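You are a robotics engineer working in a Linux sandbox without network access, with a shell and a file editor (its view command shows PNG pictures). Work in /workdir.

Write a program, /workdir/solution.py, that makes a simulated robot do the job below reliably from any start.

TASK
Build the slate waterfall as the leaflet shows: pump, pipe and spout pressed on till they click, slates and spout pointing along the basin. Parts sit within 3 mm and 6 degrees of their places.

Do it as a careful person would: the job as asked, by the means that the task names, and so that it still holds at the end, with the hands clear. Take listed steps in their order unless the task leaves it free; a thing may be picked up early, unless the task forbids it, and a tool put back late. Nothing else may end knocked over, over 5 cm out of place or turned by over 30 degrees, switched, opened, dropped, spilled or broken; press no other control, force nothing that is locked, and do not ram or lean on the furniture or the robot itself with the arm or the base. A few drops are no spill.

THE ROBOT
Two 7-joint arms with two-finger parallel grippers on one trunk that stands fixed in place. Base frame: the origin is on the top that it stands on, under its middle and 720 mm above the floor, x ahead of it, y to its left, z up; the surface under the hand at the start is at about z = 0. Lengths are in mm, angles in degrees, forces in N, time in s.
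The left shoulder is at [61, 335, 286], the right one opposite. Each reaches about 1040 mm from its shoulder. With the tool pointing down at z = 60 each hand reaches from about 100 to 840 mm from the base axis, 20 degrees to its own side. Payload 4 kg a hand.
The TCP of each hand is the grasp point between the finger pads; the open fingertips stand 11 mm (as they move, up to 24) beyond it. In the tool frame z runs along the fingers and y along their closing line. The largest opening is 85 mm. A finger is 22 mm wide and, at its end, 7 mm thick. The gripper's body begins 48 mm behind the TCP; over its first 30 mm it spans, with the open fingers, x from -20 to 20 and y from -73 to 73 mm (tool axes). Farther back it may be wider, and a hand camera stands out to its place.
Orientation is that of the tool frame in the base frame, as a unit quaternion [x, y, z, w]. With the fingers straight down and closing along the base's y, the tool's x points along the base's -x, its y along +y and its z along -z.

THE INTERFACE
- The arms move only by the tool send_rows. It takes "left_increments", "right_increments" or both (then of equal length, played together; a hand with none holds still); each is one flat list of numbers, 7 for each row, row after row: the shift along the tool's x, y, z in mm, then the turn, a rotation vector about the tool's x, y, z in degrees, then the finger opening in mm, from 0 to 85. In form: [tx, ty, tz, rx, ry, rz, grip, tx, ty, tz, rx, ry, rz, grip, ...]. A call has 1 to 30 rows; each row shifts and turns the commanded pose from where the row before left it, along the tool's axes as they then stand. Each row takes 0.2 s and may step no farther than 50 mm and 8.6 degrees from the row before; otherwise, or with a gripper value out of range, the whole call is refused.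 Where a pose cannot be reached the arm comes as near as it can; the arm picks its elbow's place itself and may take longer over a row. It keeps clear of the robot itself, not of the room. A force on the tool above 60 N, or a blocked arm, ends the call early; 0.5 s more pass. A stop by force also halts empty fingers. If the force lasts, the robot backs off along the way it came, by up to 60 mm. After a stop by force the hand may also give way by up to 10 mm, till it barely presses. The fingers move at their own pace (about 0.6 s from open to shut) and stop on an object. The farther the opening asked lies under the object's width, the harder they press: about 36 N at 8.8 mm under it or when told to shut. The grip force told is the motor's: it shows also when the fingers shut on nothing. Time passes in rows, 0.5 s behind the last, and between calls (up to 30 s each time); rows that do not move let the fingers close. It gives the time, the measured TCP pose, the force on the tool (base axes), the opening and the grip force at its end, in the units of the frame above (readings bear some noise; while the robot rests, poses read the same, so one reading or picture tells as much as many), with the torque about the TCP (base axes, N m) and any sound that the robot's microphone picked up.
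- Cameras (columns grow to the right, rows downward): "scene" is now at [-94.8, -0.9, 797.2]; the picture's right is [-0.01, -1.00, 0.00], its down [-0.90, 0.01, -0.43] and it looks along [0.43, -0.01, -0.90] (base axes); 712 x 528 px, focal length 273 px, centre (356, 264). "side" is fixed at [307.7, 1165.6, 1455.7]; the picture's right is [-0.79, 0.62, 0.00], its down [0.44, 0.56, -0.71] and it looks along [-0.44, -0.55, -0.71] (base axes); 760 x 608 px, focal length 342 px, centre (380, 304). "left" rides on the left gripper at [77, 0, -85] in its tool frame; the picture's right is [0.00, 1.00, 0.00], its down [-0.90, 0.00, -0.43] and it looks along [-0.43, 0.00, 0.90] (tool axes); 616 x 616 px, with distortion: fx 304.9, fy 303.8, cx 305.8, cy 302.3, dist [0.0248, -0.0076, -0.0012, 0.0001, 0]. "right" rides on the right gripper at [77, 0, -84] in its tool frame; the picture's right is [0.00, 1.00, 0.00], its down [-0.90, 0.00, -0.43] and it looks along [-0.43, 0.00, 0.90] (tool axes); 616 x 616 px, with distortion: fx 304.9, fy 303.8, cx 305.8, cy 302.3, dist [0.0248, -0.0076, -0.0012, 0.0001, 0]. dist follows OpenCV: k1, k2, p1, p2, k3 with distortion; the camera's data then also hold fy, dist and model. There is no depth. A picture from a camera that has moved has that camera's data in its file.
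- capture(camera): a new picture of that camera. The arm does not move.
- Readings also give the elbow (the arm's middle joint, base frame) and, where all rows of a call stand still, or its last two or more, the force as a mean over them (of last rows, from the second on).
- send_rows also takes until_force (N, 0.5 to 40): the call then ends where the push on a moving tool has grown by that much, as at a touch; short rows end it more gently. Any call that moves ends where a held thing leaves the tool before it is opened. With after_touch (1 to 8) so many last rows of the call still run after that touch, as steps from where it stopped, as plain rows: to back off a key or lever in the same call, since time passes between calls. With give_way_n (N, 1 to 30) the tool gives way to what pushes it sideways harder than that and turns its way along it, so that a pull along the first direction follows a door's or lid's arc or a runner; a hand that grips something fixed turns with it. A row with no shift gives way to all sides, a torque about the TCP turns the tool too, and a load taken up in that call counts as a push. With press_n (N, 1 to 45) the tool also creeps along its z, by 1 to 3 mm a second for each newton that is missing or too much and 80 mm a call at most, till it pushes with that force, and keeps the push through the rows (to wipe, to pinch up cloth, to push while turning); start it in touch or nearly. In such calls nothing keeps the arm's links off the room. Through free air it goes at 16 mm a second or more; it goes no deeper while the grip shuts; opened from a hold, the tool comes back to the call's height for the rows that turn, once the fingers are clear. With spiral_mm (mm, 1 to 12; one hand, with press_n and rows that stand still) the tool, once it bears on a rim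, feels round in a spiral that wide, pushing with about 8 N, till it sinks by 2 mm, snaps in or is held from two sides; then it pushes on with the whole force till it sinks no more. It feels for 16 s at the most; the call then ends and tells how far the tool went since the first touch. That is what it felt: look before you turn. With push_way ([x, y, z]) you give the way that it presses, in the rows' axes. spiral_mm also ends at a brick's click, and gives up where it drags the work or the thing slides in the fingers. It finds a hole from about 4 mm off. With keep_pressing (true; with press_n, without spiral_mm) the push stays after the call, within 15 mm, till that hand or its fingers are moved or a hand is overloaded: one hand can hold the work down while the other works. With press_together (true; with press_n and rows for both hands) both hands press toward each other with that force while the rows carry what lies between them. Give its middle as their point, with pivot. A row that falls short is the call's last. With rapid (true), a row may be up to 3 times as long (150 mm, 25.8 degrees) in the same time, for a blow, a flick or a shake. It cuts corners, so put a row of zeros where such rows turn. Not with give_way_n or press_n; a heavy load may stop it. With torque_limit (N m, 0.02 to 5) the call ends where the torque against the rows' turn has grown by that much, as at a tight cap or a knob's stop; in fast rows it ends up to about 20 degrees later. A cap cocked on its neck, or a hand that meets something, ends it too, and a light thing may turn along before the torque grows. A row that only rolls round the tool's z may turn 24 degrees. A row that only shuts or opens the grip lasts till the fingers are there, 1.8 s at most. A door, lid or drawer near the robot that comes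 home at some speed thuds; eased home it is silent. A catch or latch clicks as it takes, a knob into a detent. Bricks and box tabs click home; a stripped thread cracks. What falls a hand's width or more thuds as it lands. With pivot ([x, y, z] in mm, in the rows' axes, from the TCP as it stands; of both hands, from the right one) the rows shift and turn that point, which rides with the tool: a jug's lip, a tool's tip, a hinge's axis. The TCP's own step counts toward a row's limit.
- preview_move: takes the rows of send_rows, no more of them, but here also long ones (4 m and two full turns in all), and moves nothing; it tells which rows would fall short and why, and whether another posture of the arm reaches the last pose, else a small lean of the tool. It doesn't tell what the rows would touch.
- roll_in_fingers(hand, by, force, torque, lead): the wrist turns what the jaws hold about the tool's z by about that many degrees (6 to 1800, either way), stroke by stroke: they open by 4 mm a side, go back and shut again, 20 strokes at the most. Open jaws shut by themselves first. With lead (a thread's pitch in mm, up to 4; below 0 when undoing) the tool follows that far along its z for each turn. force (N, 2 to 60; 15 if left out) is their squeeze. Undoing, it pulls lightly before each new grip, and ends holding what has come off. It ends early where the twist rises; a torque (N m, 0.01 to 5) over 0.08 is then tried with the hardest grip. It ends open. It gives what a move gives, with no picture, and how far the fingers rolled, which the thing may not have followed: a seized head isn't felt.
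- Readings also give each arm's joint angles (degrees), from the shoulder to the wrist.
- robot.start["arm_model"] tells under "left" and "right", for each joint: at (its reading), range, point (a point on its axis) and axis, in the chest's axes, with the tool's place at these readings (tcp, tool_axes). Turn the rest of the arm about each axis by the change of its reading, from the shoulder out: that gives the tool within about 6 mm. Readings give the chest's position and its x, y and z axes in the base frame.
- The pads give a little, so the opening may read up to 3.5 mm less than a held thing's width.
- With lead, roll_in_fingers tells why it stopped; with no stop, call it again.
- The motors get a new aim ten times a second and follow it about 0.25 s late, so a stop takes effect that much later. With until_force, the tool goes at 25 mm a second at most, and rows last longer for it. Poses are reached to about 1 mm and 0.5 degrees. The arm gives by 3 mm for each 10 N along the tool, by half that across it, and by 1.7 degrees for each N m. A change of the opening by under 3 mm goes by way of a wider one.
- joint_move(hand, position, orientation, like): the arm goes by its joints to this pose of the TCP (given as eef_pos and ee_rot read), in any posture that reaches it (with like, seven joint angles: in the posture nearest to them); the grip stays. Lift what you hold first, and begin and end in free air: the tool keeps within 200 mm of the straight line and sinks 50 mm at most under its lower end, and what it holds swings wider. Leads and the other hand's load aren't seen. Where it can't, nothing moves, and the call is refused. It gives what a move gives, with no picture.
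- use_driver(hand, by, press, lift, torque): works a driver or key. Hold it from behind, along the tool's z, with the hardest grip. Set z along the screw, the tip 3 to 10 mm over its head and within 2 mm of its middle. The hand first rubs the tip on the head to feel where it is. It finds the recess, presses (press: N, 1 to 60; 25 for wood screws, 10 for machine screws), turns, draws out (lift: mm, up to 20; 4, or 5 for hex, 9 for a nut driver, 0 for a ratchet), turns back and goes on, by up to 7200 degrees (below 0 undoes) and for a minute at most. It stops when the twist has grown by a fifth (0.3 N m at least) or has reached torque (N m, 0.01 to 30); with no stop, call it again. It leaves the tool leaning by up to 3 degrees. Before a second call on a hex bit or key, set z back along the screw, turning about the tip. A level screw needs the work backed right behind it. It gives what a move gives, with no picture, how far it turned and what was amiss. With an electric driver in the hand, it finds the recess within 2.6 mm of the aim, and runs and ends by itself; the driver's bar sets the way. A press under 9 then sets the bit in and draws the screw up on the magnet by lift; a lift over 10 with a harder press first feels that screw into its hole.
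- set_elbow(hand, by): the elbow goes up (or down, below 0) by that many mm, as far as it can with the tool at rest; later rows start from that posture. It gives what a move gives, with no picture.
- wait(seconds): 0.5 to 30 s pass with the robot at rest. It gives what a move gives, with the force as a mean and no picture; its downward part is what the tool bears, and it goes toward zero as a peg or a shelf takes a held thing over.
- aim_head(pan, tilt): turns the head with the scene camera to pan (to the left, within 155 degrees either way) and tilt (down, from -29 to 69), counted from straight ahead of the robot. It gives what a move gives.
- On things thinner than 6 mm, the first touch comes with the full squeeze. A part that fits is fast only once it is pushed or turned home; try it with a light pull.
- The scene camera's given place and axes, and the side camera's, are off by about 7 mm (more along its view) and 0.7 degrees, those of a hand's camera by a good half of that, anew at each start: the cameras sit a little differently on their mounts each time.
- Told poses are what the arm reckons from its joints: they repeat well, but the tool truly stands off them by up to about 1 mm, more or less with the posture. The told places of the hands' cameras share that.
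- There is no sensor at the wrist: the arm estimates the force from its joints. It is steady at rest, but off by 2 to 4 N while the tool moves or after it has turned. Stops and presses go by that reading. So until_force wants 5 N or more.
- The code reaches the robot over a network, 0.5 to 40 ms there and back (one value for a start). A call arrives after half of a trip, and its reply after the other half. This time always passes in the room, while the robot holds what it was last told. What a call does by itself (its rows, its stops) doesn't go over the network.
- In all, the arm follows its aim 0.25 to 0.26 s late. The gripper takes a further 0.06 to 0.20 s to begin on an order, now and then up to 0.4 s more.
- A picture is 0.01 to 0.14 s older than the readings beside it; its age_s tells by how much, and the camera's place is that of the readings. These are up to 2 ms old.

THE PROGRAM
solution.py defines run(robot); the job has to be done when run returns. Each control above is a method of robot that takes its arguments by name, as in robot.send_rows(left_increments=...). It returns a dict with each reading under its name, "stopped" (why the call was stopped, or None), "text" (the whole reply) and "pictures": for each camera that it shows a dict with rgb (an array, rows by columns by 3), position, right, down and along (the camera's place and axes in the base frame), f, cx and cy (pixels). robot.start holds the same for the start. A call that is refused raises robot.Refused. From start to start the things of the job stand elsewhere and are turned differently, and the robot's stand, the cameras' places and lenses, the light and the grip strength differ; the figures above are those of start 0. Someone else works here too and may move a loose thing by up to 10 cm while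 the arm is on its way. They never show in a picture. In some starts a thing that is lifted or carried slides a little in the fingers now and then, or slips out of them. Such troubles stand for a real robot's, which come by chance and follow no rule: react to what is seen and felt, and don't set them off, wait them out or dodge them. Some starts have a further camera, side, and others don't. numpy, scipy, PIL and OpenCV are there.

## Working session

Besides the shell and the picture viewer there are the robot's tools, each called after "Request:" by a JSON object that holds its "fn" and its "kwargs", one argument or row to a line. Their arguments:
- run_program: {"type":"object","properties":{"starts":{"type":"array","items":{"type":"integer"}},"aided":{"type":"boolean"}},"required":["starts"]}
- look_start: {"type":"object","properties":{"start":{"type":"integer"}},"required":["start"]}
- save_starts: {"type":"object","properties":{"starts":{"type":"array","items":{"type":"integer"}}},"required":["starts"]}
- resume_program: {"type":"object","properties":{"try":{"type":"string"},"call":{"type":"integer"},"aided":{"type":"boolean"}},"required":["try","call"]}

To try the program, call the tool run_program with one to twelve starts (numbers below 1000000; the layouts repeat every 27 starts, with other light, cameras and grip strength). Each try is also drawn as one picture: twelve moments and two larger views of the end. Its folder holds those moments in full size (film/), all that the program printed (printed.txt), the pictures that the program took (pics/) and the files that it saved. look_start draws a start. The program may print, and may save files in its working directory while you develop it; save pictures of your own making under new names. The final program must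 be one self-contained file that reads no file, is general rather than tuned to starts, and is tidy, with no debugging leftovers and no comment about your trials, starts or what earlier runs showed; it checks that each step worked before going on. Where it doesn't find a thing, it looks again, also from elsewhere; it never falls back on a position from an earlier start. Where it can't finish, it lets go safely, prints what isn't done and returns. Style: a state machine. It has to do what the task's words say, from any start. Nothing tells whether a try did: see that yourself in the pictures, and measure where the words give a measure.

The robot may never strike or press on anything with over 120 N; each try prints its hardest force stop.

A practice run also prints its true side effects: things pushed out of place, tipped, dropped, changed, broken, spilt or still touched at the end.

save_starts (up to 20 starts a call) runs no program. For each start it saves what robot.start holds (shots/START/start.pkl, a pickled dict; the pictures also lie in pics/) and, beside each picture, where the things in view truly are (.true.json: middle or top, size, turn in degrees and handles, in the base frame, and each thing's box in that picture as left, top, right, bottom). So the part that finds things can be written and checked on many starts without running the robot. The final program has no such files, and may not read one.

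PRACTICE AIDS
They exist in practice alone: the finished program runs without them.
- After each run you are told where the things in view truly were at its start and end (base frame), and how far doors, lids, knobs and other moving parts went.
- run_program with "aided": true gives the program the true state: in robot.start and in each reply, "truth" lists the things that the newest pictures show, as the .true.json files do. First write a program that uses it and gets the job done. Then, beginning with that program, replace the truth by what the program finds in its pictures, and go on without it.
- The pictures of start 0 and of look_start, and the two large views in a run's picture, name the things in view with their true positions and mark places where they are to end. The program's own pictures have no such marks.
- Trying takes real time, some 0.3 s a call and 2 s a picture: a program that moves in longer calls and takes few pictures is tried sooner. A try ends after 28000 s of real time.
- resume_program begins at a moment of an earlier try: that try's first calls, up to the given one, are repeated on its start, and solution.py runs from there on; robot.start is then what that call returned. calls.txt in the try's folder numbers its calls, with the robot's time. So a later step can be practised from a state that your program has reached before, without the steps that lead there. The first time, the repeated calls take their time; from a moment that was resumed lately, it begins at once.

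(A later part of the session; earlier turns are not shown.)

```bash
cd /workdir; cat src/70_cell.py src/75_planner.py
```

```text
# ---------------------------------------------------------------- the robot at the bench

LINE_OF_SIGHT = unit((-0.08, 0, 1))     # through the middle of what the fingers leave of the picture, in the tool frame
VIEWING_TURNS = np.array([side @ turn(Y_AXIS, lean) @ roll @ TOOL_DOWN for lean in (0, 22, 40, 55)
                          for side in spins(8 if lean else 1) for roll in spins(8)])
SURVEY_POINTS = [(x, -40, 0) for x in (-130, -380, 130, 390)]
SEARCH_POINTS = [(x, y, 0) for y in (-220, 60) for x in (-420, -210, 0, 210, 420)]
MAYBE, LIKELY, SURE = 0.25, 0.42, 0.56  # scores of fits


class Cell:
    """Both arms, the cameras, and what is known of the things around them."""

    def __init__(self, robot):
        self.robot, self.readings = robot, dict(robot.start)
        self.arms = [Arm(name, robot, self.readings) for name in HANDS]
        self.head = Mount()
        self.basin, self.kit = make_basin(), make_kit()
        self.board = None
        self.doubt = 0.0                # how far off the board's pose may be
        self.surveyed = False           # whether all that stands on the bench is known

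    # -- what is where

    def other(self, arm):
        return self.arms[1 - self.arms.index(arm)]

    def arms_for(self, point):
        """The arms whose cameras are calibrated: empty hands first, then the one nearer to the point."""
        return sorted((arm for arm in self.arms if arm.mount.calibrated),
                      key=lambda arm: (arm.load is not None, length(arm.chain.shoulder - point)))

    def things(self, *without):
        """The basin and the parts whose places are known, but for those in a hand."""
        without += tuple(arm.load for arm in self.arms)
        return [part for part in (self.basin, *self.kit) if part.pose is not None and part not in without]

    def obstacles(self, *without):
        return [box for part in self.things(*without) for box in part.obstacles()]

    def occluders(self, *without):
        return [(part.shape, part.pose) for part in self.things(*without)] + [(RACK_SHAPE, self.board)]

    def space(self, arm, *without):
        boxes = [TRUNK] + self.other(arm).body() + (UNKNOWN_ROOM if self.board is None else furniture(self.board, self.doubt))
        if self.board is not None and not self.surveyed:
            boxes.append((self.board, (-465, -230, 0), (465, 160, 145), self.doubt))
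        return Space(arm, boxes + self.obstacles(*without))

    def room_at(self, point, *without):
        """How far the point is from the known things."""
        return Boxes([TRUNK] + self.obstacles(*without)).clearance(point[None], 0)

    def floor_under(self, points):
        """The height of whatever a loose part at each of the points would be lying on."""
        boxes = [(self.board, *box) for box in SUPPORTS] + self.obstacles(*(part for part in self.kit if not part.fitted))
        return np.maximum(top_of(boxes, points), self.board[2, 3] + BOARD[0][2])

    def ground(self):
        """A grid of points over the bench."""
        xs, ys = np.meshgrid(np.arange(-480, 541, GROUND_STEP), np.arange(-380, 191, GROUND_STEP))
        points = carry(self.board, np.stack([xs, ys, 0 * xs], axis=-1))
        points[..., 2] = self.floor_under(points)
        return points

    def seats(self, part):
        return [self.basin.pose @ part.seat @ twin for twin in part.twins]

    def move_basin(self, pose):
        """Notes a new pose of the basin, and of all that is fitted to it."""
        for part in (self.basin, *self.kit):
            if part.fitted:
                part.pose = pose @ part.seat

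    # -- moving

    def follow_route(self, arm, joints):
        """Takes the arm to a posture by a clear route; tells whether there was one."""
        arm.refusals = []
        while len(arm.refusals) < 12 and (route := self.space(arm).route(joints, arm.balls())):
            try:
                for posture in route:
                    if arm.swing_to(posture)["stopped"]:
                        raise Setback(f"the {arm.name} arm was stopped on its way")
                return True
            except self.robot.Refused:
                arm.refusals.append((arm.joints + posture) / 2)
        return False

    def park(self, arm):
        if not (arm.resting or self.follow_route(arm, arm.rest)):
            raise Setback(f"the {arm.name} arm has no clear way back")

    def travel(self, arm, joints):
        self.park(self.other(arm))
        return self.follow_route(arm, joints)

    def make_room(self, arm):
        """Lets the arm wait swung outward, as far as there is room for that."""
        postures = np.array([arm.waiting_posture(angle, 290, 310) for angle in (115, 85, 55)] + [arm.rest])
        arm.rest = postures[np.argmax(np.minimum(self.space(arm).room(postures, arm.balls()), 15))]

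    # -- looking

    def look(self, arm=None):
        """A picture from a hand, or else from the head, with the robot and its loads left out."""
        view = View(self.robot.capture(camera="scene")["pictures"]["scene"], self.head) if arm is None else arm.picture()
        if arm is not None and arm.load is not None:
            arm.hold = fit_held(arm.load.shape, arm.hold, view.told @ inverse(arm.camera), view, self.occluders())
            arm.load.pose = arm.pose @ arm.hold.pose
            view.cover([carry(arm.load.pose, corners) for corners, _ in arm.load.shape.solids])
        view.cover([piece for one in self.arms for piece in one.solids()])
        return view

    def look_at(self, arm, point, distance, earlier=(), slant=0.0, rolled=False):
        """A picture of the point from about that far and that slant, and from another side than the earlier ones."""
        farther = np.repeat([1.0, 1.35, 1.9], len(VIEWING_TURNS))
        tools = np.tile(VIEWING_TURNS, (3, 1, 1))
        sights = tools[:, :3, :3] @ LINE_OF_SIGHT
        eyes = point - distance * farther[:, None] * sights
        tools[:, :3, 3] = eyes - tools[:, :3, :3] @ arm.camera[:3, 3]
        costs = ((np.degrees(np.arccos(-sights[:, 2])) - slant) / 22) ** 2 + 4 * (farther - 1)
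        for view in earlier:
            costs += 4 * np.clip(1 - length(sights - unit(point - view.eye)) / 0.5, 0, 1)
            costs += 4 * rolled * np.clip(tools[:, :3, 1] @ view.pose[:3, 0], 0, 1)
        for part in self.things():
            into = inverse(part.pose)
            if length(part.middle - point) > 15:
                costs += 4 * part.shape.hides(carry(into, eyes), carry(into, point), 8)
        space, balls = self.space(arm), arm.balls()
        free = space.hand_room(tools, balls) > 22
        joints, strain = space.reach(tools[free, None], balls)
        costs = costs[free] + strain + np.abs(joints - arm.joints).max(axis=1) / 70
        for index in np.argsort(costs)[:5]:
            if np.isfinite(costs[index]) and self.travel(arm, joints[index]):
                return self.look(arm)
        return None

    def views_of(self, point, distance, count, slant=0.0, arms=None):
        """Pictures of the point, by the first of the arms that can take them."""
        views = []
        for arm in arms or self.arms_for(point):
            while len(views) < count and (view := self.look_at(arm, point, distance, views, slant)):
                views.append(view)
        return views

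    def peek(self, arm, point):
        """Pictures of the point past the load, from side steps of the hand as far apart as will do."""
        here, start, view = arm.aim, arm.joints, self.look(arm)
        steps = np.vstack([ring(radius, 0, sides=12) for radius in (15, 30, 45, 60, 80)])
        space, balls = self.space(arm), arm.balls()
        good = view.shows(view.project(point + ring(9, 0, sides=8) - steps[:, None]), 40).all(axis=1)
        for share in (0.33, 0.66, 1):
            joints, reached = arm.chain.solve([shift(*step * share) @ here for step in steps], [start] * len(steps))
            good &= reached & (space.room(joints, balls) > 5)
        for shape, pose in self.occluders():
            good &= ~shape.hides(carry(inverse(pose), view.eye + steps), carry(inverse(pose), point + 2 * Z_AXIS))
        steps = np.vstack([steps[good], np.zeros(3)])
        baselines = length(np.cross(steps[:, None] - steps, unit(point - view.eye)))
        efforts = np.r_[length(steps[:-1]), 150]
        views = [view]
        for index in set(np.unravel_index(np.argmax(3 * np.minimum(baselines, 60) - efforts - efforts[:, None]), baselines.shape)):
            if steps[index].any():
                arm.slide(shift(*steps[index]) @ here, 15)
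                views.append(self.look(arm))
        return views

    # -- finding

    def plausibility(self, part):
        """Rates poses of a loose part: it neither floats nor sinks into something, and mostly it stands upright."""
        solid = Boxes([(self.board, np.add(low, (0, 0, -100)), high) for low, high in SUPPORTS])
        anything = Boxes(furniture(self.board) + self.obstacles(part))

        def rate(pose):
            points = carry(pose, part.shape.points[part.shape.sharp])
            amiss = max(-solid.clearance(points, 0), anything.clearance(points, 0), 3) - 3
            upright = np.interp(tilt(pose), (0, 0.3, 90), (1, 0.95, 0.9))
            return np.exp(-(amiss / 10) ** 2) * upright * (self.room_at(carry(pose, part.shape.middle), part) > 2)
        return rate

    def sighting(self, part, views, near=(), away_from=()):
        """The likeliest place of the part in the pictures."""
        others, plausible, best = self.occluders(part), self.plausibility(part), Fit(0.0, None)
        spots = [spot for spot in likely_spots(part.shape, views, self.ground())[:20]
                 if self.room_at(spot, part) > 0 and all(length(spot - point) > 50 for point in away_from)] if views else []
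        for spot in [*near, *spots[:6]] if views else ():
            best = max(best, identify(part, views, spot, self.floor_under(spot), others, plausible))
            if best.score > SURE:
                break
        return best

    def note(self, part, pose, views):
        """Notes where the pictures show the part. If it is all but level and all but on the floor, it stands on it."""
        shape = part.shape
        if part.reversible and tilt(pose) > 90:
            pose = pose @ about(shape.middle, turn(X_AXIS, 180))
        level = levelled(pose, shape.middle)
        afloat = carry(level, shape.corners)[:, 2].min() - self.floor_under(carry(pose, shape.middle))
        if tilt(pose) < 3 and abs(afloat) < 6:
            pose = fit_edges(shape, shift(z=-afloat) @ level, views, (4, 3, 2), self.occluders(part), spread=STANDING).pose
        part.pose = pose

    def inspect(self, part, point):
        """Looks for the part from close by the point; tells whether it was found."""
        for _ in range(3):
            views = self.views_of(point, 135 + 1.3 * part.shape.radius, 2, slant=22)
            fit = self.sighting(part, views, near=[point])
            if fit.score < MAYBE:
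                break
            before, point = point, carry(fit.pose, part.shape.middle)
            if fit.score > LIKELY and length(point - before) < 45:
                self.note(part, fit.pose, views)
                return True
        return False

    def search(self, part, around):
        """Looks all over the bench, beginning around a point; tells whether the part was found."""
        def by_distance(points):
            return sorted(carry(self.board, points), key=lambda point: length(point - around))

        mistaken = []
        for point in [around] + by_distance(SURVEY_POINTS) + by_distance(SEARCH_POINTS):
            fit = self.sighting(part, self.views_of(point, 330, 1), away_from=mistaken)
            if fit.score > (MAYBE + LIKELY) / 2:
                mistaken.append(carry(fit.pose, part.shape.middle))
                if self.inspect(part, mistaken[-1]):
                    return True
        return False

    def track_basin(self, views, guess=None):
        """Brings the basin's pose up to date; tells whether the pictures show it about where it was, or at the guess."""
        def fit_from(pose, reaches):
            return fit_edges(self.basin.shape, pose, views, reaches, self.occluders(self.basin), spread=(30, 30, 1, 0.01, 0.01, 30))

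        guess = self.basin.pose if guess is None else guess
        fit = fit_from(guess, (9, 6, 4, 2, 2))
        if fit.score < SURE:
            fit = max(fit, *(fit_from(guess @ shift(*step), (20, 12, 6, 4, 2, 2)) for step in ring(9, 0, sides=6)))
        if fit.score > LIKELY:
            self.move_basin(fit.pose)
        return fit.score > LIKELY


# ---------------------------------------------------------------- planning the next move

@dataclass(order=True)
class Plan:
    cost: float                                 # of the hardest move that it leads to, with some more for each detour
    part: Part = field(compare=False)
    transfer: Transfer = field(compare=False)
    places: list = field(compare=False)         # where the part is to go, unless to its seat
    pushes: bool = field(compare=False, default=False)


EASY = 6.5                      # the cost under which no other plans are weighed


class Planner:
    """Finds the next move toward fitting a part: straight to its seat, or by one of several detours."""

    def __init__(self, cell):
        self.cell = cell

    def best_plan(self, part):
        plans = []
        for plan in itertools.chain(self.straight(part), self.regrips(part), self.clearings(part), self.shoves(part)):
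            plans.append(plan)
            if plan.cost < EASY:
                break
        return min(plans, default=None)

    def ways(self, part, goals=None, without=()):
        """The ways to bring the part to one of the goals, or else to its seat; the best first."""
        cell = self.cell
        spaces = [cell.space(arm, part, *without) for arm in cell.arms_for(part.middle)]
        if goals is None:
            return transfers(spaces, part, cell.seats(part), part.hover, [grip for grip in part.possible_grips if grip.fits])
        return transfers(spaces, part, goals, LIFT, part.possible_grips if goals else [])

    def open_way(self, ways):
        """The first of the ways to whose beginning there is a route."""
        return next((way for way in itertools.islice(ways, 5)
                     if self.cell.space(way.arm).route(way.joints, hand_balls(way.opening))), None)

    def clutter(self, *without):
        return Boxes(self.cell.obstacles(*without) + [(self.cell.board, *box) for box in SURROUNDINGS + SUPPORTS[2:]])

    def free_places(self, part, downward=(-Z_AXIS,)):
        """Poses of the part, with one of the given faces down, on the three roomiest spots of the board."""
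        board, clutter, places = self.cell.board, self.clutter(part), []
        spots = np.array(grid(range(-320, 321, 20), range(-100, 81, 20), (0,), 0))[:, :3]
        spots = spots[spots[:, 1] > BOARD[0][1] + 0.8 * part.shape.radius]
        merit = clutter.clearance(carry(board, spots)[:, None], 0, part.shape.radius + 70) - length(spots * [0.06, 0.2, 0])
        rotations = np.reshape([spin @ swing(face, -Z_AXIS) for face in downward for spin in spins(12)], (-1, 4, 4))[:, :3, :3]
        heights = (rotations[:, 2] @ (part.shape.middle - part.shape.corners).T).max(axis=1)
        for _ in range(3):
            spot = spots[np.argmax(merit)]
            merit[length(spots - spot) < 110] = -np.inf
            poses = board @ placed(rotations, part.shape.middle, spot + Z_AXIS * heights[:, None])
            places += list(poses[clutter.clearance(*placed_balls(poses, part.balls())) > 6])
        return places

    def straight(self, part):
        if way := self.open_way(self.ways(part)):
            yield Plan(way.cost, part, way, [])

    def regrips(self, part):
        """Plans to put the part down where it can be taken better: upright, or else on a side."""
        upright = self.free_places(part)
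        for places, next_goals, detours in ((upright, None, 1), (self.free_places(part, part.sides), upright, 3)):
            if way := self.open_way(self.ways(part, places)):
                _, (costs,) = place_options(self.cell.space(way.arm, part), part, places, LIFT, [way])
                for index in np.argsort(costs)[:min(np.isfinite(costs).sum(), 10)]:
                    for onward in itertools.islice(self.ways(part.lying_at(places[index]), next_goals, [part]), 1):
                        cost = max(way.cost + costs[index] - costs.min(), onward.cost)
                        yield Plan(cost + detours, part, way, [places[index]])
                yield Plan(way.cost + detours + 15, part, way, places)
            if tilt(part.pose) < 45:
                break

    def clearings(self, part):
        """Plans to take a neighbour out of the way."""
        for other in self.cell.things(part):
            if not other.fitted and length(other.middle - part.middle) < 100 + other.shape.radius:
                onward = next(self.ways(part, self.free_places(part), [other]), None)
                places = [pose for pose in self.free_places(other) if length(pose[:3, 3] - part.middle) > 150]
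                if onward and (way := self.open_way(self.ways(other, places))):
                    yield Plan(max(way.cost, onward.cost) + 2, other, way, places)

    def shoves(self, part):
        """Plans to push the part to where it has more room."""
        cell, clutter, balls = self.cell, self.clutter(part), part.balls()
        steps = carry(turn(Z_AXIS, heading(part.pose[:3, 0])), np.vstack([ring(far, 0, sides=16) for far in (30, 60, 90, 120)]))
        merit = clutter.clearance((part.middle + steps)[:, None], 0, 75) - length(steps) / 12
        good = cell.floor_under(part.middle + 1.2 * steps) == cell.floor_under(part.middle)
        needed = min(clutter.clearance(*placed_balls([part.pose], balls))[0], 0) - 2
        for share in (0.25, 0.5, 0.75, 1):
            good &= clutter.clearance(*placed_balls([shift(*share * step) @ part.pose for step in steps], balls)) > needed
        for step in steps[good][np.argsort(-merit[good])[:12]]:
            behind = ((part.middle - carry(part.pose, part.shape.corners)) @ unit(step)).max() + PUSHING_GAP
            point, goal = part.middle - behind * unit(step), shift(*step) @ part.pose
            point[2] = cell.floor_under(part.middle) + 8
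            pushes = [replace(grip, tool=inverse(part.pose) @ grip.tool)
                      for grip in grips(point, 0, (0,), heading(step) + np.arange(0, 360, 45), most_lean=30)]
            if way := self.open_way(self.ways(replace(part, grips=pushes, twins=(np.eye(4),)), [goal], [part])):
                onward = next(self.ways(part.lying_at(goal), self.free_places(part), [part]), None)
                yield Plan(max(way.cost, onward.cost if onward else 20) + 4, part, way, [goal], pushes=True)
```

```bash
cd /workdir; cat src/80_machine.py
```

```text
# ---------------------------------------------------------------- the job

class State(Enum):
    CLEAR_VIEW = auto()
    FIND_BENCH = auto()
    SURVEY = auto()
    CHOOSE = auto()
    LOCATE = auto()
    PLAN = auto()
    SHOVE = auto()
    PICK = auto()
    CARRY = auto()
    AIM = auto()
    LOWER = auto()
    PRESS = auto()
    RELEASE = auto()
    VERIFY = auto()
    SET_DOWN = auto()
    FIND_BASIN = auto()
    PRESS_AGAIN = auto()
    REVIEW = auto()
    RECOVER = auto()
    WIND_UP = auto()
    DONE = auto()


HEAD_AIMS = ((0, 62), (-40, 55), (40, 55), (0, 45), (-80, 55), (80, 55))
NUDGES = ((0, 0), (1.1, 0), (-1.1, 0), (0, 1.1), (0, -1.1), (2.2, 0), (-2.2, 0))
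TOUCH = 12.0                    # the push (N) at which a careful move ends
PRESSES = (25.0, 38.0)          # the pushes (N) tried on a part that has to click
MOST_SETBACKS = 10


class Builder:
    """The state machine. Each state is a method that returns the next state, or raises a Setback."""

    def __init__(self, robot):
        self.cell = Cell(robot)
        self.planner = Planner(self.cell)
        self.part = self.cell.basin     # the thing being worked on
        self.arm = self.cell.arms[0]
        self.basin_spot = None
        self.transfer = None
        self.aside = []                 # better places for the part, if it can't go straight to its seat
        self.goal = None

    def run(self, state=State.CLEAR_VIEW):
        while state is not State.DONE:
            try:
                state = getattr(self, state.name.lower())()
            except (Setback, self.cell.robot.Refused) as setback:
                print(f"{state.name}: {setback}")
                state = State.RECOVER

    # -- getting to know the bench

    def clear_view(self):
        for arm in self.cell.arms:
            outward = (arm.pose[:3, 3] - arm.chain.shoulder) * [1, 1, 0]
            arm.slide(shift(*-unit(outward) * np.clip(length(outward) - 310, 0, 100)) @ arm.pose)
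            arm.rest = arm.joints
        for arm in self.cell.arms:
            arm.rest = arm.waiting_posture(0, 220, 220)
            self.cell.park(arm)
        return State.FIND_BENCH

    def find_bench(self):
        cell = self.cell
        for aim in (None, *HEAD_AIMS):
            if aim:
                cell.robot.aim_head(pan=aim[0], tilt=aim[1])
            view = cell.look()
            board, score = find_board(view)
            if score > 0.35:
                # Of the board's two headings, the right one leaves the robot standing on the furniture, not in it.
                cell.board = min((board @ half for half in spins(2)),
                                 key=lambda pose: abs(Boxes(furniture(pose)).clearance(np.array([[0, 0, 100.0]]), 100, 200)))
                cell.doubt = 25.0
                cell.head.white = board_colour([view], cell.board)
                spots = likely_spots(cell.basin.shape, [view], cell.ground())
                if len(spots):
                    self.basin_spot = spots[0]
                    return State.SURVEY
        raise Setback("the board with the basin is not in sight")

    def survey(self):
        """Calibrates the hand cameras on the basin, and looks where the parts are."""
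        cell, views = self.cell, []
        points = carry(cell.board, SURVEY_POINTS)
        arms = [arm for arm in cell.arms if length(arm.chain.shoulder - self.basin_spot) < 850]
        if not arms:
            raise Setback("the basin is out of reach")
        levels = []
        for arm in arms:
            if len(arms) > 1:
                cell.make_room(cell.other(arm))
            views += self.calibrate_camera(arm)
            levels.append(cell.basin.pose[2, 3])
            cell.board[2, 3] = np.mean(levels)
            for point in points:
                if arm is min(arms, key=lambda one: length(one.chain.shoulder - point)):
                    views += cell.views_of(point, 370, 1, arms=[arm])
        cell.board = fit_edges(BOARD_SHAPE, cell.board, views, (30, 20, 12, 6, 3, 2), cell.occluders(), spread=STANDING).pose
        cell.doubt = 0.0
        doubtful = []
        for part in cell.kit:
            fit = cell.sighting(part, views)
            if fit.score > SURE:
                cell.note(part, fit.pose, views)
            else:
                doubtful.append(part)
        for part in doubtful:
            fit = cell.sighting(part, views)
            if not (fit.score > MAYBE and cell.inspect(part, carry(fit.pose, part.shape.middle))):
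                cell.search(part, cell.board[:3, 3])
        cell.surveyed = True
        return State.CHOOSE

    def calibrate_camera(self, arm):
        cell, views = self.cell, []
        while len(views) < 9 and (view := cell.look_at(arm, self.basin_spot, 330, views[-4:], 28, rolled=True)):
            views.append(view)
            if len(views) > 4:
                arm.mount.white = board_colour(views, cell.board)
                pose = calibrate(arm.mount, cell.basin, views[-6:], cell.ground())
                if pose is not None:
                    cell.move_basin(pose)
                    return views
        raise Setback(f"the {arm.name} hand's pictures of the basin disagree")

    # -- taking a part

    def choose(self):
        cell = self.cell
        if sum(arm.clicks for arm in cell.arms) < sum(part.clicks for part in cell.kit if part.fitted):
            return State.PRESS_AGAIN
        waiting = [part for part in cell.kit if not part.fitted]
        if not waiting:
            return State.REVIEW
        self.part = waiting[0]
        return State.LOCATE

    def locate(self):
        cell, part = self.cell, self.part
        point = cell.board[:3, 3].copy() if part.pose is None else part.middle
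        point[2] = min(point[2], cell.floor_under(point) + part.shape.radius)
        if not cell.inspect(part, point):
            part.pose, cell.surveyed = None, False
            found = cell.search(part, point)
            cell.surveyed = True
            if not found:
                part.setbacks += MOST_SETBACKS // 3
                raise Setback(f"the {part.name} is nowhere to be seen")
        return State.PLAN

    def plan(self):
        plan = self.planner.best_plan(self.part)
        if plan is None:
            raise Setback(f"the {self.part.name} can't be taken where it lies")
        self.part, self.transfer, self.aside = plan.part, plan.transfer, plan.places
        return State.SHOVE if plan.pushes else State.PICK

    def approach(self):
        """Brings the open fingers to the part, whose place is checked on the way; gives the pose they came from."""
        cell, part, transfer = self.cell, self.part, self.transfer
        arm = self.arm = transfer.arm
        arm.set_fingers(transfer.opening)
        if not cell.travel(arm, transfer.joints):
            raise Setback(f"there is no clear way to the {part.name}")
        fit = fit_edges(part.shape, transfer.lies, [cell.look(arm)], others=cell.occluders(part), spread=(2, 2, 0.7, 0.5, 0.5, 3))
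        if fit.score < LIKELY:
            raise Setback(f"the {part.name} is no longer where it was")
        part.pose = fit.pose
        grasp = part.pose @ transfer.tool
        before = grasp @ shift(z=-back_off(part, transfer))
        arm.slide(before)
        if arm.slide(grasp, 5, until_force=TOUCH)["stopped"]:
            arm.slide(grasp, 3, until_force=TOUCH)
        if gap(arm.pose, grasp)[0] > 4:
            self.back_out(before)
        return before

    def back_out(self, before):
        self.arm.set_fingers(self.transfer.opening)
        self.arm.slide(before, 10)
        self.part.failed_grasps.append(before)
        raise Setback(f"the fingers did not get to the {self.part.name}")

    def shove(self):
        before = self.approach()
        arm, back = self.arm, inverse(self.arm.aim) @ before
        arm.slide(self.aside[0] @ self.transfer.tool, 5, until_force=TOUCH)
        arm.slide(between(arm.aim, before, 3 / gap(arm.aim, before)[0]) @ back, 10)
        self.part.pose = self.aside[0]
        return self.count_detour()

    def pick(self):
        before = self.approach()
        cell, part, arm = self.cell, self.part, self.arm
        arm.set_fingers(0)
        if abs(arm.width - self.transfer.width + 1) > 4:
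            self.back_out(before)
        hold = inverse(self.transfer.tool)
        hold[[0, 2], 3] += (inverse(arm.pose) @ part.pose @ self.transfer.tool)[[0, 2], 3]
        arm.load, arm.hold, arm.held_width = part, Fit(1, hold), arm.width
        seat = cell.basin.pose @ part.seat
        at_seat = length((part.pose - seat)[:2, 3]) < 30
        arm.slide(shift(z=max(LIFT, at_seat * (seat[2, 3] + part.hover - part.pose[2, 3]))) @ arm.pose, 10)
        return State.SET_DOWN if self.aside else State.CARRY

    # -- fitting it

    def bring_over(self, goals, height):
        """Takes the load to that height over the handiest of the goals; tells whether that could be done."""
        cell, arm = self.cell, self.arm
        if not goals:
            return False
        grip = Grip(inverse(arm.hold.pose), arm.width, 0.0, True)
        (joints,), (costs,) = place_options(cell.space(arm), arm.load, goals, height, [grip], grace=2)
        for index in np.argsort(costs + np.abs(joints - arm.joints).max(axis=1) / 400)[:3]:
            self.goal = goals[index]
            if np.isfinite(costs[index]) and cell.travel(arm, joints[index]):
                return True
        return False

    def carry(self):
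        self.cell.look(self.arm)
        if self.arm.hold.score > MAYBE and self.bring_over(self.cell.seats(self.part), self.part.hover):
            return State.AIM
        return State.SET_DOWN

    def aim(self):
        """Measures where the part has to go, with the same camera and turn of the hand as the part itself."""
        cell, part = self.cell, self.part
        seat = inverse(cell.basin.pose) @ self.goal
        views = cell.peek(self.arm, carry(cell.basin.pose, part.mouth))
        if not cell.track_basin(views):
            return State.FIND_BASIN
        self.goal = cell.basin.pose @ seat
        if part.guide is not None:
            mouth = carry(cell.basin.pose, part.mouth)
            fit = fit_edges(part.guide.shape, part.guide.pose, views, (5, 3, 2, 2), cell.occluders(part.guide), shift(*mouth),
                            (1.5, 1.5, 1, 0.5, 0.5, 0.3))
            if fit.score < MAYBE:
                raise Setback(f"the {part.guide.name} does not show in its place")
            self.goal = shift(*carry(fit.pose @ inverse(part.guide.pose), mouth) - mouth) @ self.goal
        return State.LOWER

    def height_left(self):
        """How far the highest corner of the load is over where it has to end, by a new picture."""
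        self.cell.look(self.arm)
        corners = self.part.shape.corners
        return (carry(self.part.pose, corners) - carry(self.goal, corners))[:, 2].max()

    def lower(self):
        """Lowers the part to its seat; where it is caught, it is raised a little and tried a hair to the side."""
        part, arm = self.part, self.arm
        across = turn(Z_AXIS, heading(arm.pose[:3, 1]) - 90)
        arm.slide(arm.holding_at(shift(z=part.hover) @ self.goal), 15)
        if part.hover > part.entry + 25:
            arm.slide(arm.holding_at(shift(z=part.entry + 12) @ self.goal), 5, until_force=TOUCH)
        self.cell.look(arm)
        clear = part.entry + 4
        for nudge in NUDGES:
            goal = shift(*carry(across, (*nudge, 0))) @ self.goal
            arm.slide(arm.holding_at(shift(z=clear) @ goal), 6)
            for height in [part.entry - 6] * bool(clear > part.entry > 30) + [-2.5]:
                arm.slide(arm.holding_at(shift(z=height) @ goal), 5 if part.entry > 30 else 3, until_force=TOUCH)
                left = 0.0 if self.clicked() else self.height_left()
                if left > max(height, 0) + 3:
                    break
            else:
                return State.PRESS if part.clicks else State.RELEASE
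            clear = left + 4
            arm.slide(shift(z=5) @ arm.pose, 5)
        arm.slide(arm.holding_at(shift(z=part.hover) @ self.goal), 8)
        raise Setback(f"the {part.name} does not go down to its seat")

    def clicked(self):
        """Whether one more joint was heard to close than the fitted parts account for."""
        cell = self.cell
        return self.part.clicks and sum(arm.clicks for arm in cell.arms) > sum(part.clicks for part in cell.kit if part.fitted)

    def press(self):
        for force in PRESSES:
            if not self.clicked():
                self.arm.push_down(force)
        if self.clicked():
            return State.RELEASE
        self.arm.slide(shift(z=self.part.hover) @ self.arm.pose, 8)
        raise Setback(f"the {self.part.name} does not click")

    def let_go(self):
        arm, part = self.arm, self.arm.load
        grip = Grip(inverse(arm.hold.pose), arm.width, 0.0, True)
        arm.load = None
        arm.set_fingers(grip.width + RELEASE)
        arm.slide(arm.pose @ shift(z=-back_off(part, grip)), 12)

    def release(self):
        self.let_go()
        return State.VERIFY

    def seen_in_place(self, part, views):
        """Whether the pictures show the part on its seat; if they show it near there, its pose is noted."""
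        cell = self.cell
        seat = cell.basin.pose @ part.seat
        fit = Fit(0.0, None)
        for angle in (0, 8, -8, 18, -18):
            if fit.score < SURE:
                fit = max(fit, fit_edges(part.shape, seat @ turn(Z_AXIS, angle), views, (8, 5, 3, 2), cell.occluders(part),
                                         seat, (3, 3, 3, 2, 2, 10)))
        if fit.score > MAYBE:
            part.pose = fit.pose
        distance, angle = part.misplacement(fit.pose, seat) if fit.score > MAYBE else (np.inf, np.inf)
        return distance < 3 and angle < 5

    def verify(self):
        cell, part = self.cell, self.part
        point = carry(cell.basin.pose @ part.seat, part.shape.middle)
        views = cell.views_of(point, 165 + part.shape.radius, 2, slant=20, arms=[self.arm])
        if not cell.track_basin(views):
            return State.FIND_BASIN
        part.fitted = self.seen_in_place(part, views)
        if not part.fitted:
            print(f"the {part.name} is not on its seat")
        return State.CHOOSE if part.fitted else self.count_detour()

    # -- when it does not go straight

    def put_on_board(self):
        """Stands the load on a free spot of the board."""
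        cell, arm, part = self.cell, self.arm, self.arm.load
        cell.look(arm)
        choices = self.aside, self.planner.free_places(part), self.planner.free_places(part, part.sides)
        if not any(self.bring_over(places, LIFT) for places in choices):
            raise Setback(f"there is no place to put the {part.name} down")
        cell.look(arm)
        arm.slide(arm.holding_at(shift(z=15) @ self.goal), 10)
        arm.slide(arm.holding_at(shift(z=-2.5) @ self.goal), 3, until_force=TOUCH)
        self.let_go()

    def set_down(self):
        self.put_on_board()
        return self.count_detour()

    def count_detour(self):
        self.part.setbacks += 1
        return State.CHOOSE if self.part.setbacks < MOST_SETBACKS else State.WIND_UP

    def find_basin(self):
        """Looks from higher up where the basin has got to."""
        cell, arm = self.cell, self.arm
        arm.slide(shift(z=max(0, cell.board[2, 3] + PIPE_TOP + 45 - arm.pose[2, 3])) @ arm.aim, 10, until_force=TOUCH)
        cell.surveyed = False
        views = cell.views_of(cell.basin.middle, 340, 2) or [cell.look(arm)]
        cell.surveyed = True
        cell.track_basin(views, find_rim(views, cell.basin.pose))
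        raise Setback("the basin was not where it had been")

    def press_again(self):
        """Presses on the top of the column of parts that click, with shut fingers."""
        cell, arm = self.cell, self.arm
        self.part = [part for part in cell.kit if part.fitted and part.clicks][-1]
        top = carry(self.part.pose, (0, 0, self.part.shape.corners[:, 2].max()))
        tools = np.array([shift(*top) @ spin @ TOOL_DOWN @ shift(z=-fingertip(0)) for spin in spins(8)])
        arm.set_fingers(0)
        joints, strain = cell.space(arm).reach(np.stack([shift(z=30) @ tools, tools], axis=1), arm.balls())
        best, clicks = np.argmin(strain + np.abs(joints - arm.joints).max(axis=1) / 100), arm.clicks
        if np.isfinite(strain[best]) and cell.travel(arm, joints[best]):
            arm.slide(tools[best], 4, until_force=TOUCH)
            arm.push_down(PRESSES[-1])
            arm.slide(shift(z=30) @ tools[best], 10)
        if arm.clicks <= clicks:
            self.part.setbacks += MOST_SETBACKS // 3
            raise Setback(f"the {self.part.name} does not click again")
        return State.CHOOSE

    def recover(self):
        cell, part = self.cell, self.part
        part.setbacks += 1
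        if part.setbacks >= MOST_SETBACKS:
            return State.WIND_UP
        if part is cell.basin:
            return State.CLEAR_VIEW
        if self.arm.load is not None:
            return State.SET_DOWN if self.aside or part.setbacks % 3 == 0 else State.CARRY
        over_seat = part.pose is not None and length((part.pose - cell.basin.pose @ part.seat)[:2, 3]) < 10
        return State.VERIFY if over_seat and not part.fitted else State.CHOOSE

    # -- the end

    def review(self):
        """A last look at all that can still be seen."""
        cell = self.cell
        views = cell.views_of(carry(cell.basin.pose, (-15, 0, 110)), 280, 3, slant=25, arms=[self.arm])
        if not cell.track_basin(views):
            return State.FIND_BASIN
        for part in cell.kit:
            if part.seat[2, 3] + part.entry > LEDGE + 1 and not self.seen_in_place(part, views):
                part.fitted = False
        return State.WIND_UP

    def wind_up(self):
        """Lets go of what is held, clears the hands and tells what is not done."""
        cell = self.cell
        steps = [self.put_on_board] * (self.arm.load is not None)
        steps += [lambda arm=arm: cell.park(arm) for arm in cell.arms]
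        for step in steps:
            try:
                step()
            except (Setback, cell.robot.Refused) as setback:
                print(setback)
        missing = [part.name for part in cell.kit if not part.fitted]
        print(f"Not done: {', '.join(missing)}." if missing else "The waterfall is built.")
        return State.DONE


def run(robot):
    Builder(robot).run()
```

```bash
cd /workdir; cat dev/build.py dev/tail.py dev/ed.py dev/replay.py dev/tr.sh
```

```text
# usage: build.py [resume RUN CALL [STATE]] [stop EXPR]
import sys,glob,pickle
src=''.join(open(f).read() for f in sorted(glob.glob('/workdir/src/*.py')))+open('/workdir/dev/tail.py').read()
a=sys.argv[1:]
def records(run):
    f=open(glob.glob(f'/workdir/runs/*{run}*/log.pkl')[0],'rb')
    while True:
        try: yield pickle.load(f)
        except EOFError: return
if 'resume' in a:
    i=a.index('resume'); R=list(records(a[i+1])); st=[r for r in R if r[0]=='state' and r[1]==int(a[i+2]) and (len(a)<i+4 or not a[i+3].isupper() or r[2]==a[i+3])][0]
    src+=f'_RESUME={pickle.dumps((R[0][1],st[2],st[3]))!r}\n'; print('resume',st[1:3])
if 'stop' in a: src+=f"_STOP=lambda B,st,p: {a[a.index('stop')+1]}\n"
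open('/workdir/solution.py','w').write(src); compile(src,'s','exec')

# ---- debugging harness (development builds only)
import time as _time, pickle as _pickle, traceback as _tb, builtins as _bi
def _freeze(B):
    c=B.cell; parts=[c.basin]+c.kit
    def enc(v):
        if isinstance(v,Part): return ('@part',parts.index(v))
        if isinstance(v,Arm): return ('@arm',c.arms.index(v))
        if isinstance(v,(Fit,Mount,Transfer,Grip)): return ('@obj',type(v).__name__,{k:enc(x) for k,x in vars(v).items()})
        if isinstance(v,State): return ('@state',v.name)
        if isinstance(v,list): return [enc(x) for x in v]
        return v
    def d(o,skip): return {k:enc(v) for k,v in vars(o).items() if k not in skip and not callable(v)}
    return _pickle.dumps(dict(B=d(B,('cell','planner')),cell=d(c,('robot','readings','arms','basin','kit')),arms=[d(a,('robot','readings','chain')) for a in c.arms],
        parts=[d(p,('shape','boxes','seat','entry','grips','twins','sides','clicks','reversible','guide','name','possible_grips')) for p in parts],
        readings={k:v for k,v in c.readings.items() if k not in('pictures','truth')}))
def _thaw(B,blob):
    s=_pickle.loads(blob); c=B.cell; parts=[c.basin]+c.kit
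    def dec(v):
        if isinstance(v,tuple) and v and isinstance(v[0],str) and v[0][0]=='@':
            if v[0]=='@part': return parts[v[1]]
            if v[0]=='@arm': return c.arms[v[1]]
            if v[0]=='@state': return State[v[1]]
            o=object.__new__(globals()[v[1]]); vars(o).update({k:dec(x) for k,x in v[2].items()}); return o
        if isinstance(v,list): return [dec(x) for x in v]
        return v
    for o,d in [(B,s['B']),(c,s['cell']),*zip(c.arms,s['arms']),*zip(parts,s['parts'])]: vars(o).update({k:dec(v) for k,v in d.items()})
    c.readings.update(s['readings'])
def _P(T): return 'None' if T is None else f"{np.round(T[:3,3],1).tolist()} yaw {heading(T[:3,0]):.1f} tilt {tilt(T):.1f}"
def _six(T): return str(np.round(np.r_[T[:3,3],turn_vector(T)],1).tolist())
class _Proxy:
    def __init__(s,robot):
        s._r=robot; s.start=robot.start; s.Refused=robot.Refused; s.n=0; s.pics=0; s.log=open('log.pkl','wb'); s.trace=open('trace.txt','w'); s.t=0
        s.put(('start',s.strip(robot.start)))
    def strip(s,r): return dict(r,pictures={c:{k:v for k,v in p.items() if k!='rgb'} for c,p in (r.get('pictures') or {}).items()})
    def put(s,x): _pickle.dump(x,s.log); s.log.flush()
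    def say(s,*a): _bi.print(*a,file=s.trace,flush=True)
    def __getattr__(s,name):
        def call(**k):
            s.n+=1
            try: r=getattr(s._r,name)(**k)
            except s.Refused as e:
                s.put(('call',s.n,name,k,str(e))); s.say(f'    #{s.n} {name} REFUSED {e}'); raise
            s.put(('call',s.n,name,k,s.strip(r))); s.t=r.get('time',s.t)
            h=k.get('hand') or ('left' if 'left_increments' in k else 'right')
            if name=='capture': s.pics+=1; s.say(f"    #{s.n} pic {s.pics} {k['camera']}")
            elif name!='aim_head':
                heard=[l for l in r['text'].splitlines() if l.startswith('heard')]
                s.say(f"    #{s.n} {name[:5]} {h[0]} {({x:y for x,y in k.items() if x in('until_force','press_n','spiral_mm','give_way_n')}) or ''} -> {r[h+'_eef_pos']} F{r[h+'_force']} w{r[h+'_width']} {r['stopped'] or ''} {heard or ''}")
            return r
        return call
def _instrument(say):
    def after(owner,name,text):
        old=getattr(owner,name) if owner else globals()[name]
        def new(*a,**k):
            r=old(*a,**k); say('      '+text(r,*a,**k)); return r
        setattr(owner,name,new) if owner else globals().__setitem__(name,new)
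    after(None,'fit_held',lambda r,shape,hold,*a,**k:f'held {r.score:.2f} moved {_six(r.pose@inverse(hold.pose))}')
    after(Cell,'sighting',lambda r,c,part,*a,**k:f'sighting {part.name} {r.score:.2f} {_P(r.pose)}')
    after(Cell,'track_basin',lambda r,c,*a,**k:f'basin {r} {_P(c.basin.pose)}')
    after(Builder,'seen_in_place',lambda r,b,part,*a,**k:f'in place {part.name} {r} {_six(inverse(b.cell.basin.pose@part.seat)@part.nearest_twin(part.pose,b.cell.basin.pose@part.seat))}')
    after(Builder,'height_left',lambda r,*a,**k:f'left {r:.1f}')
    after(Builder,'aim',lambda r,b:f'goal-seat {_six(inverse(b.cell.basin.pose@b.part.seat)@b.part.nearest_twin(b.goal,b.cell.basin.pose@b.part.seat))}')
    after(Builder,'plan',lambda r,b:f'plan {b.part.name} {b.transfer.arm.name} aside {len(b.aside)} cost {b.transfer.cost:.1f} w {b.transfer.width} open {b.transfer.opening} tool {_P(b.transfer.tool)}' if b.transfer else 'no plan')
def run(robot):
    p=_Proxy(robot); t0=_time.time()
    globals()['print']=lambda *a,**k:(_bi.print(f'#{p.n}',*a,**k),p.say('!!',*a))
    _instrument(p.say)
    first=None
    if _RESUME:
        start,first,blob=_pickle.loads(_RESUME)
        for pic in start['pictures'].values(): pic['rgb']=np.zeros((616,616,3),np.uint8)
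        p.start=start
    B=Builder(p)
    if _RESUME: _thaw(B,blob); B.cell.readings.update({k:v for k,v in robot.start.items() if k!='arm_model'})
    class Stop(Exception): pass
    for st in State:
        if st is not State.DONE:
            def wrapped(old=getattr(B,st.name.lower()),st=st):
                p.put(('state',p.n,st.name,_freeze(B))); p.say(f'{st.name} {B.part.name} #{p.n} t={p.t:.0f} cpu={_time.process_time():.0f} real={_time.time()-t0:.0f}')
                if _STOP(B,st,p): raise Stop()
                return old()
            setattr(B,st.name.lower(),wrapped)
    try: B.run(State[first]) if first else B.run()
    except Stop: print('stopped by harness')
    except Exception: print(_tb.format_exc()[-700:])
    print(f't={p.t:.0f} pics={p.pics} cpu={_time.process_time():.0f} real={_time.time()-t0:.0f}')
_RESUME=None
_STOP=lambda B,st,p: sum(q.setbacks for q in [B.cell.basin]+B.cell.kit)>=8
import glob
def sub(prefix,old,new,count=1):
    p=glob.glob(f'/workdir/src/{prefix}*.py')[0]; s=open(p).read()
    assert old in s,(prefix,old[:70])
    assert count!=1 or s.count(old)==1,('many',prefix,old[:70])
    open(p,'w').write(s.replace(old,new))
def cut(prefix,start,end,new):
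    """replace from `start` up to (not including) `end` (None: to the end of the file)"""
    p=glob.glob(f'/workdir/src/{prefix}*.py')[0]; s=open(p).read()
    assert s.count(start)==1,(prefix,start,s.count(start)); i=s.index(start); j=len(s) if end is None else s.index(end,i+1)
    open(p,'w').write(s[:i]+new+s[j:])
from common import *
S=load_src(); exec(compile(open('/workdir/dev/tail.py').read(),'tail','exec'),S.__dict__); from sol import *
from sol import _thaw,_P,_six
np.set_printoptions(suppress=True,precision=2,linewidth=170)
class Run:
    class Refused(Exception): pass
    def __init__(s,name):
        s.dir=sorted(glob.glob(f'/workdir/runs/*{name}*'))[-1]; f=open(s.dir+'/log.pkl','rb'); s.R=[]
        while True:
            try: s.R.append(pickle.load(f))
            except Exception: break
        s.calls={r[1]:r for r in s.R if r[0]=='call'}; s.states=[r for r in s.R if r[0]=='state']
        fs=sorted((f for f in glob.glob(s.dir+'/pics/*.png') if not os.path.basename(f).startswith('000')),key=lambda f:int(os.path.basename(f).split('_')[0]))
        s.files=dict(zip([n for n,r in s.calls.items() if r[2]=='capture'],fs))
        s.start=s.R[0][1]
        for c,p in s.start['pictures'].items(): p['rgb']=cv2.imread(f'{s.dir}/pics/000_{c}.png')[...,::-1].copy()
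        s.n=0
    def reply(s,n):
        r=dict(s.calls[n][4])
        if n in s.files: r['pictures']={c:dict(p,rgb=cv2.imread(s.files[n])[...,::-1].copy()) for c,p in r['pictures'].items()}
        return r
    def at(s,n,state=None):
        """Builder as it was on entering the last state that began at or before call n."""
        st=[r for r in s.states if r[1]<=n and state in(None,r[2])][-1]; B=Builder(s); _thaw(B,st[3]); s.n=st[1]; s.B=B; s.state=st[2]; return B
    def view(s,n):
        c=s.B.cell; m=max(k for k,r in s.calls.items() if k<=n and r[2]!='capture' and isinstance(r[4],dict)); c.readings.update(s.calls[m][4]); s.n=n-1
        cam=s.calls[n][3]['camera']; return c.look() if cam=='scene' else c.arms[HANDS.index(cam)].picture()
    def pics(s,a,b): return [n for n in s.files if a<=n<=b]
    def __getattr__(s,name):
        def call(**k):
            s.n+=1; assert s.calls[s.n][2]==name,(s.n,name,s.calls[s.n][2]); return s.reply(s.n)
        return call
P,six=_P,_six
# usage: tr.sh RUNGLOB FROM TO [all]  - condensed trace between call numbers
f=$(ls /workdir/runs/*$1*/trace.txt | tail -1)
awk -v a=$2 -v b=$3 '{ if (match($0,/#[0-9]+/)) n=substr($0,RSTART+1,RLENGTH-1)+0; if (n>=a && n<=b) print }' $f | sed -e 's/; the commanded pose.*//' -e 's/the force on the tool changed by as much as was asked/FORCE/' -e "s/{'until_force': \([0-9]*\).0}/UF\1/" -e 's/ cpu=.*//' -e 's/send_/s/' -e 's/, /,/g' -e 's/^    //' -e 's/ ([a-z]* hand)//' | if [ -z "$4" ]; then grep -vE "^#[0-9]+ (pic|joint|s [lr]  ->)[^']*[0-9t] *$" | grep -vE "held 0.[6-9]. moved .(-?0.[0-5].){6}$"; else cat; fi
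```

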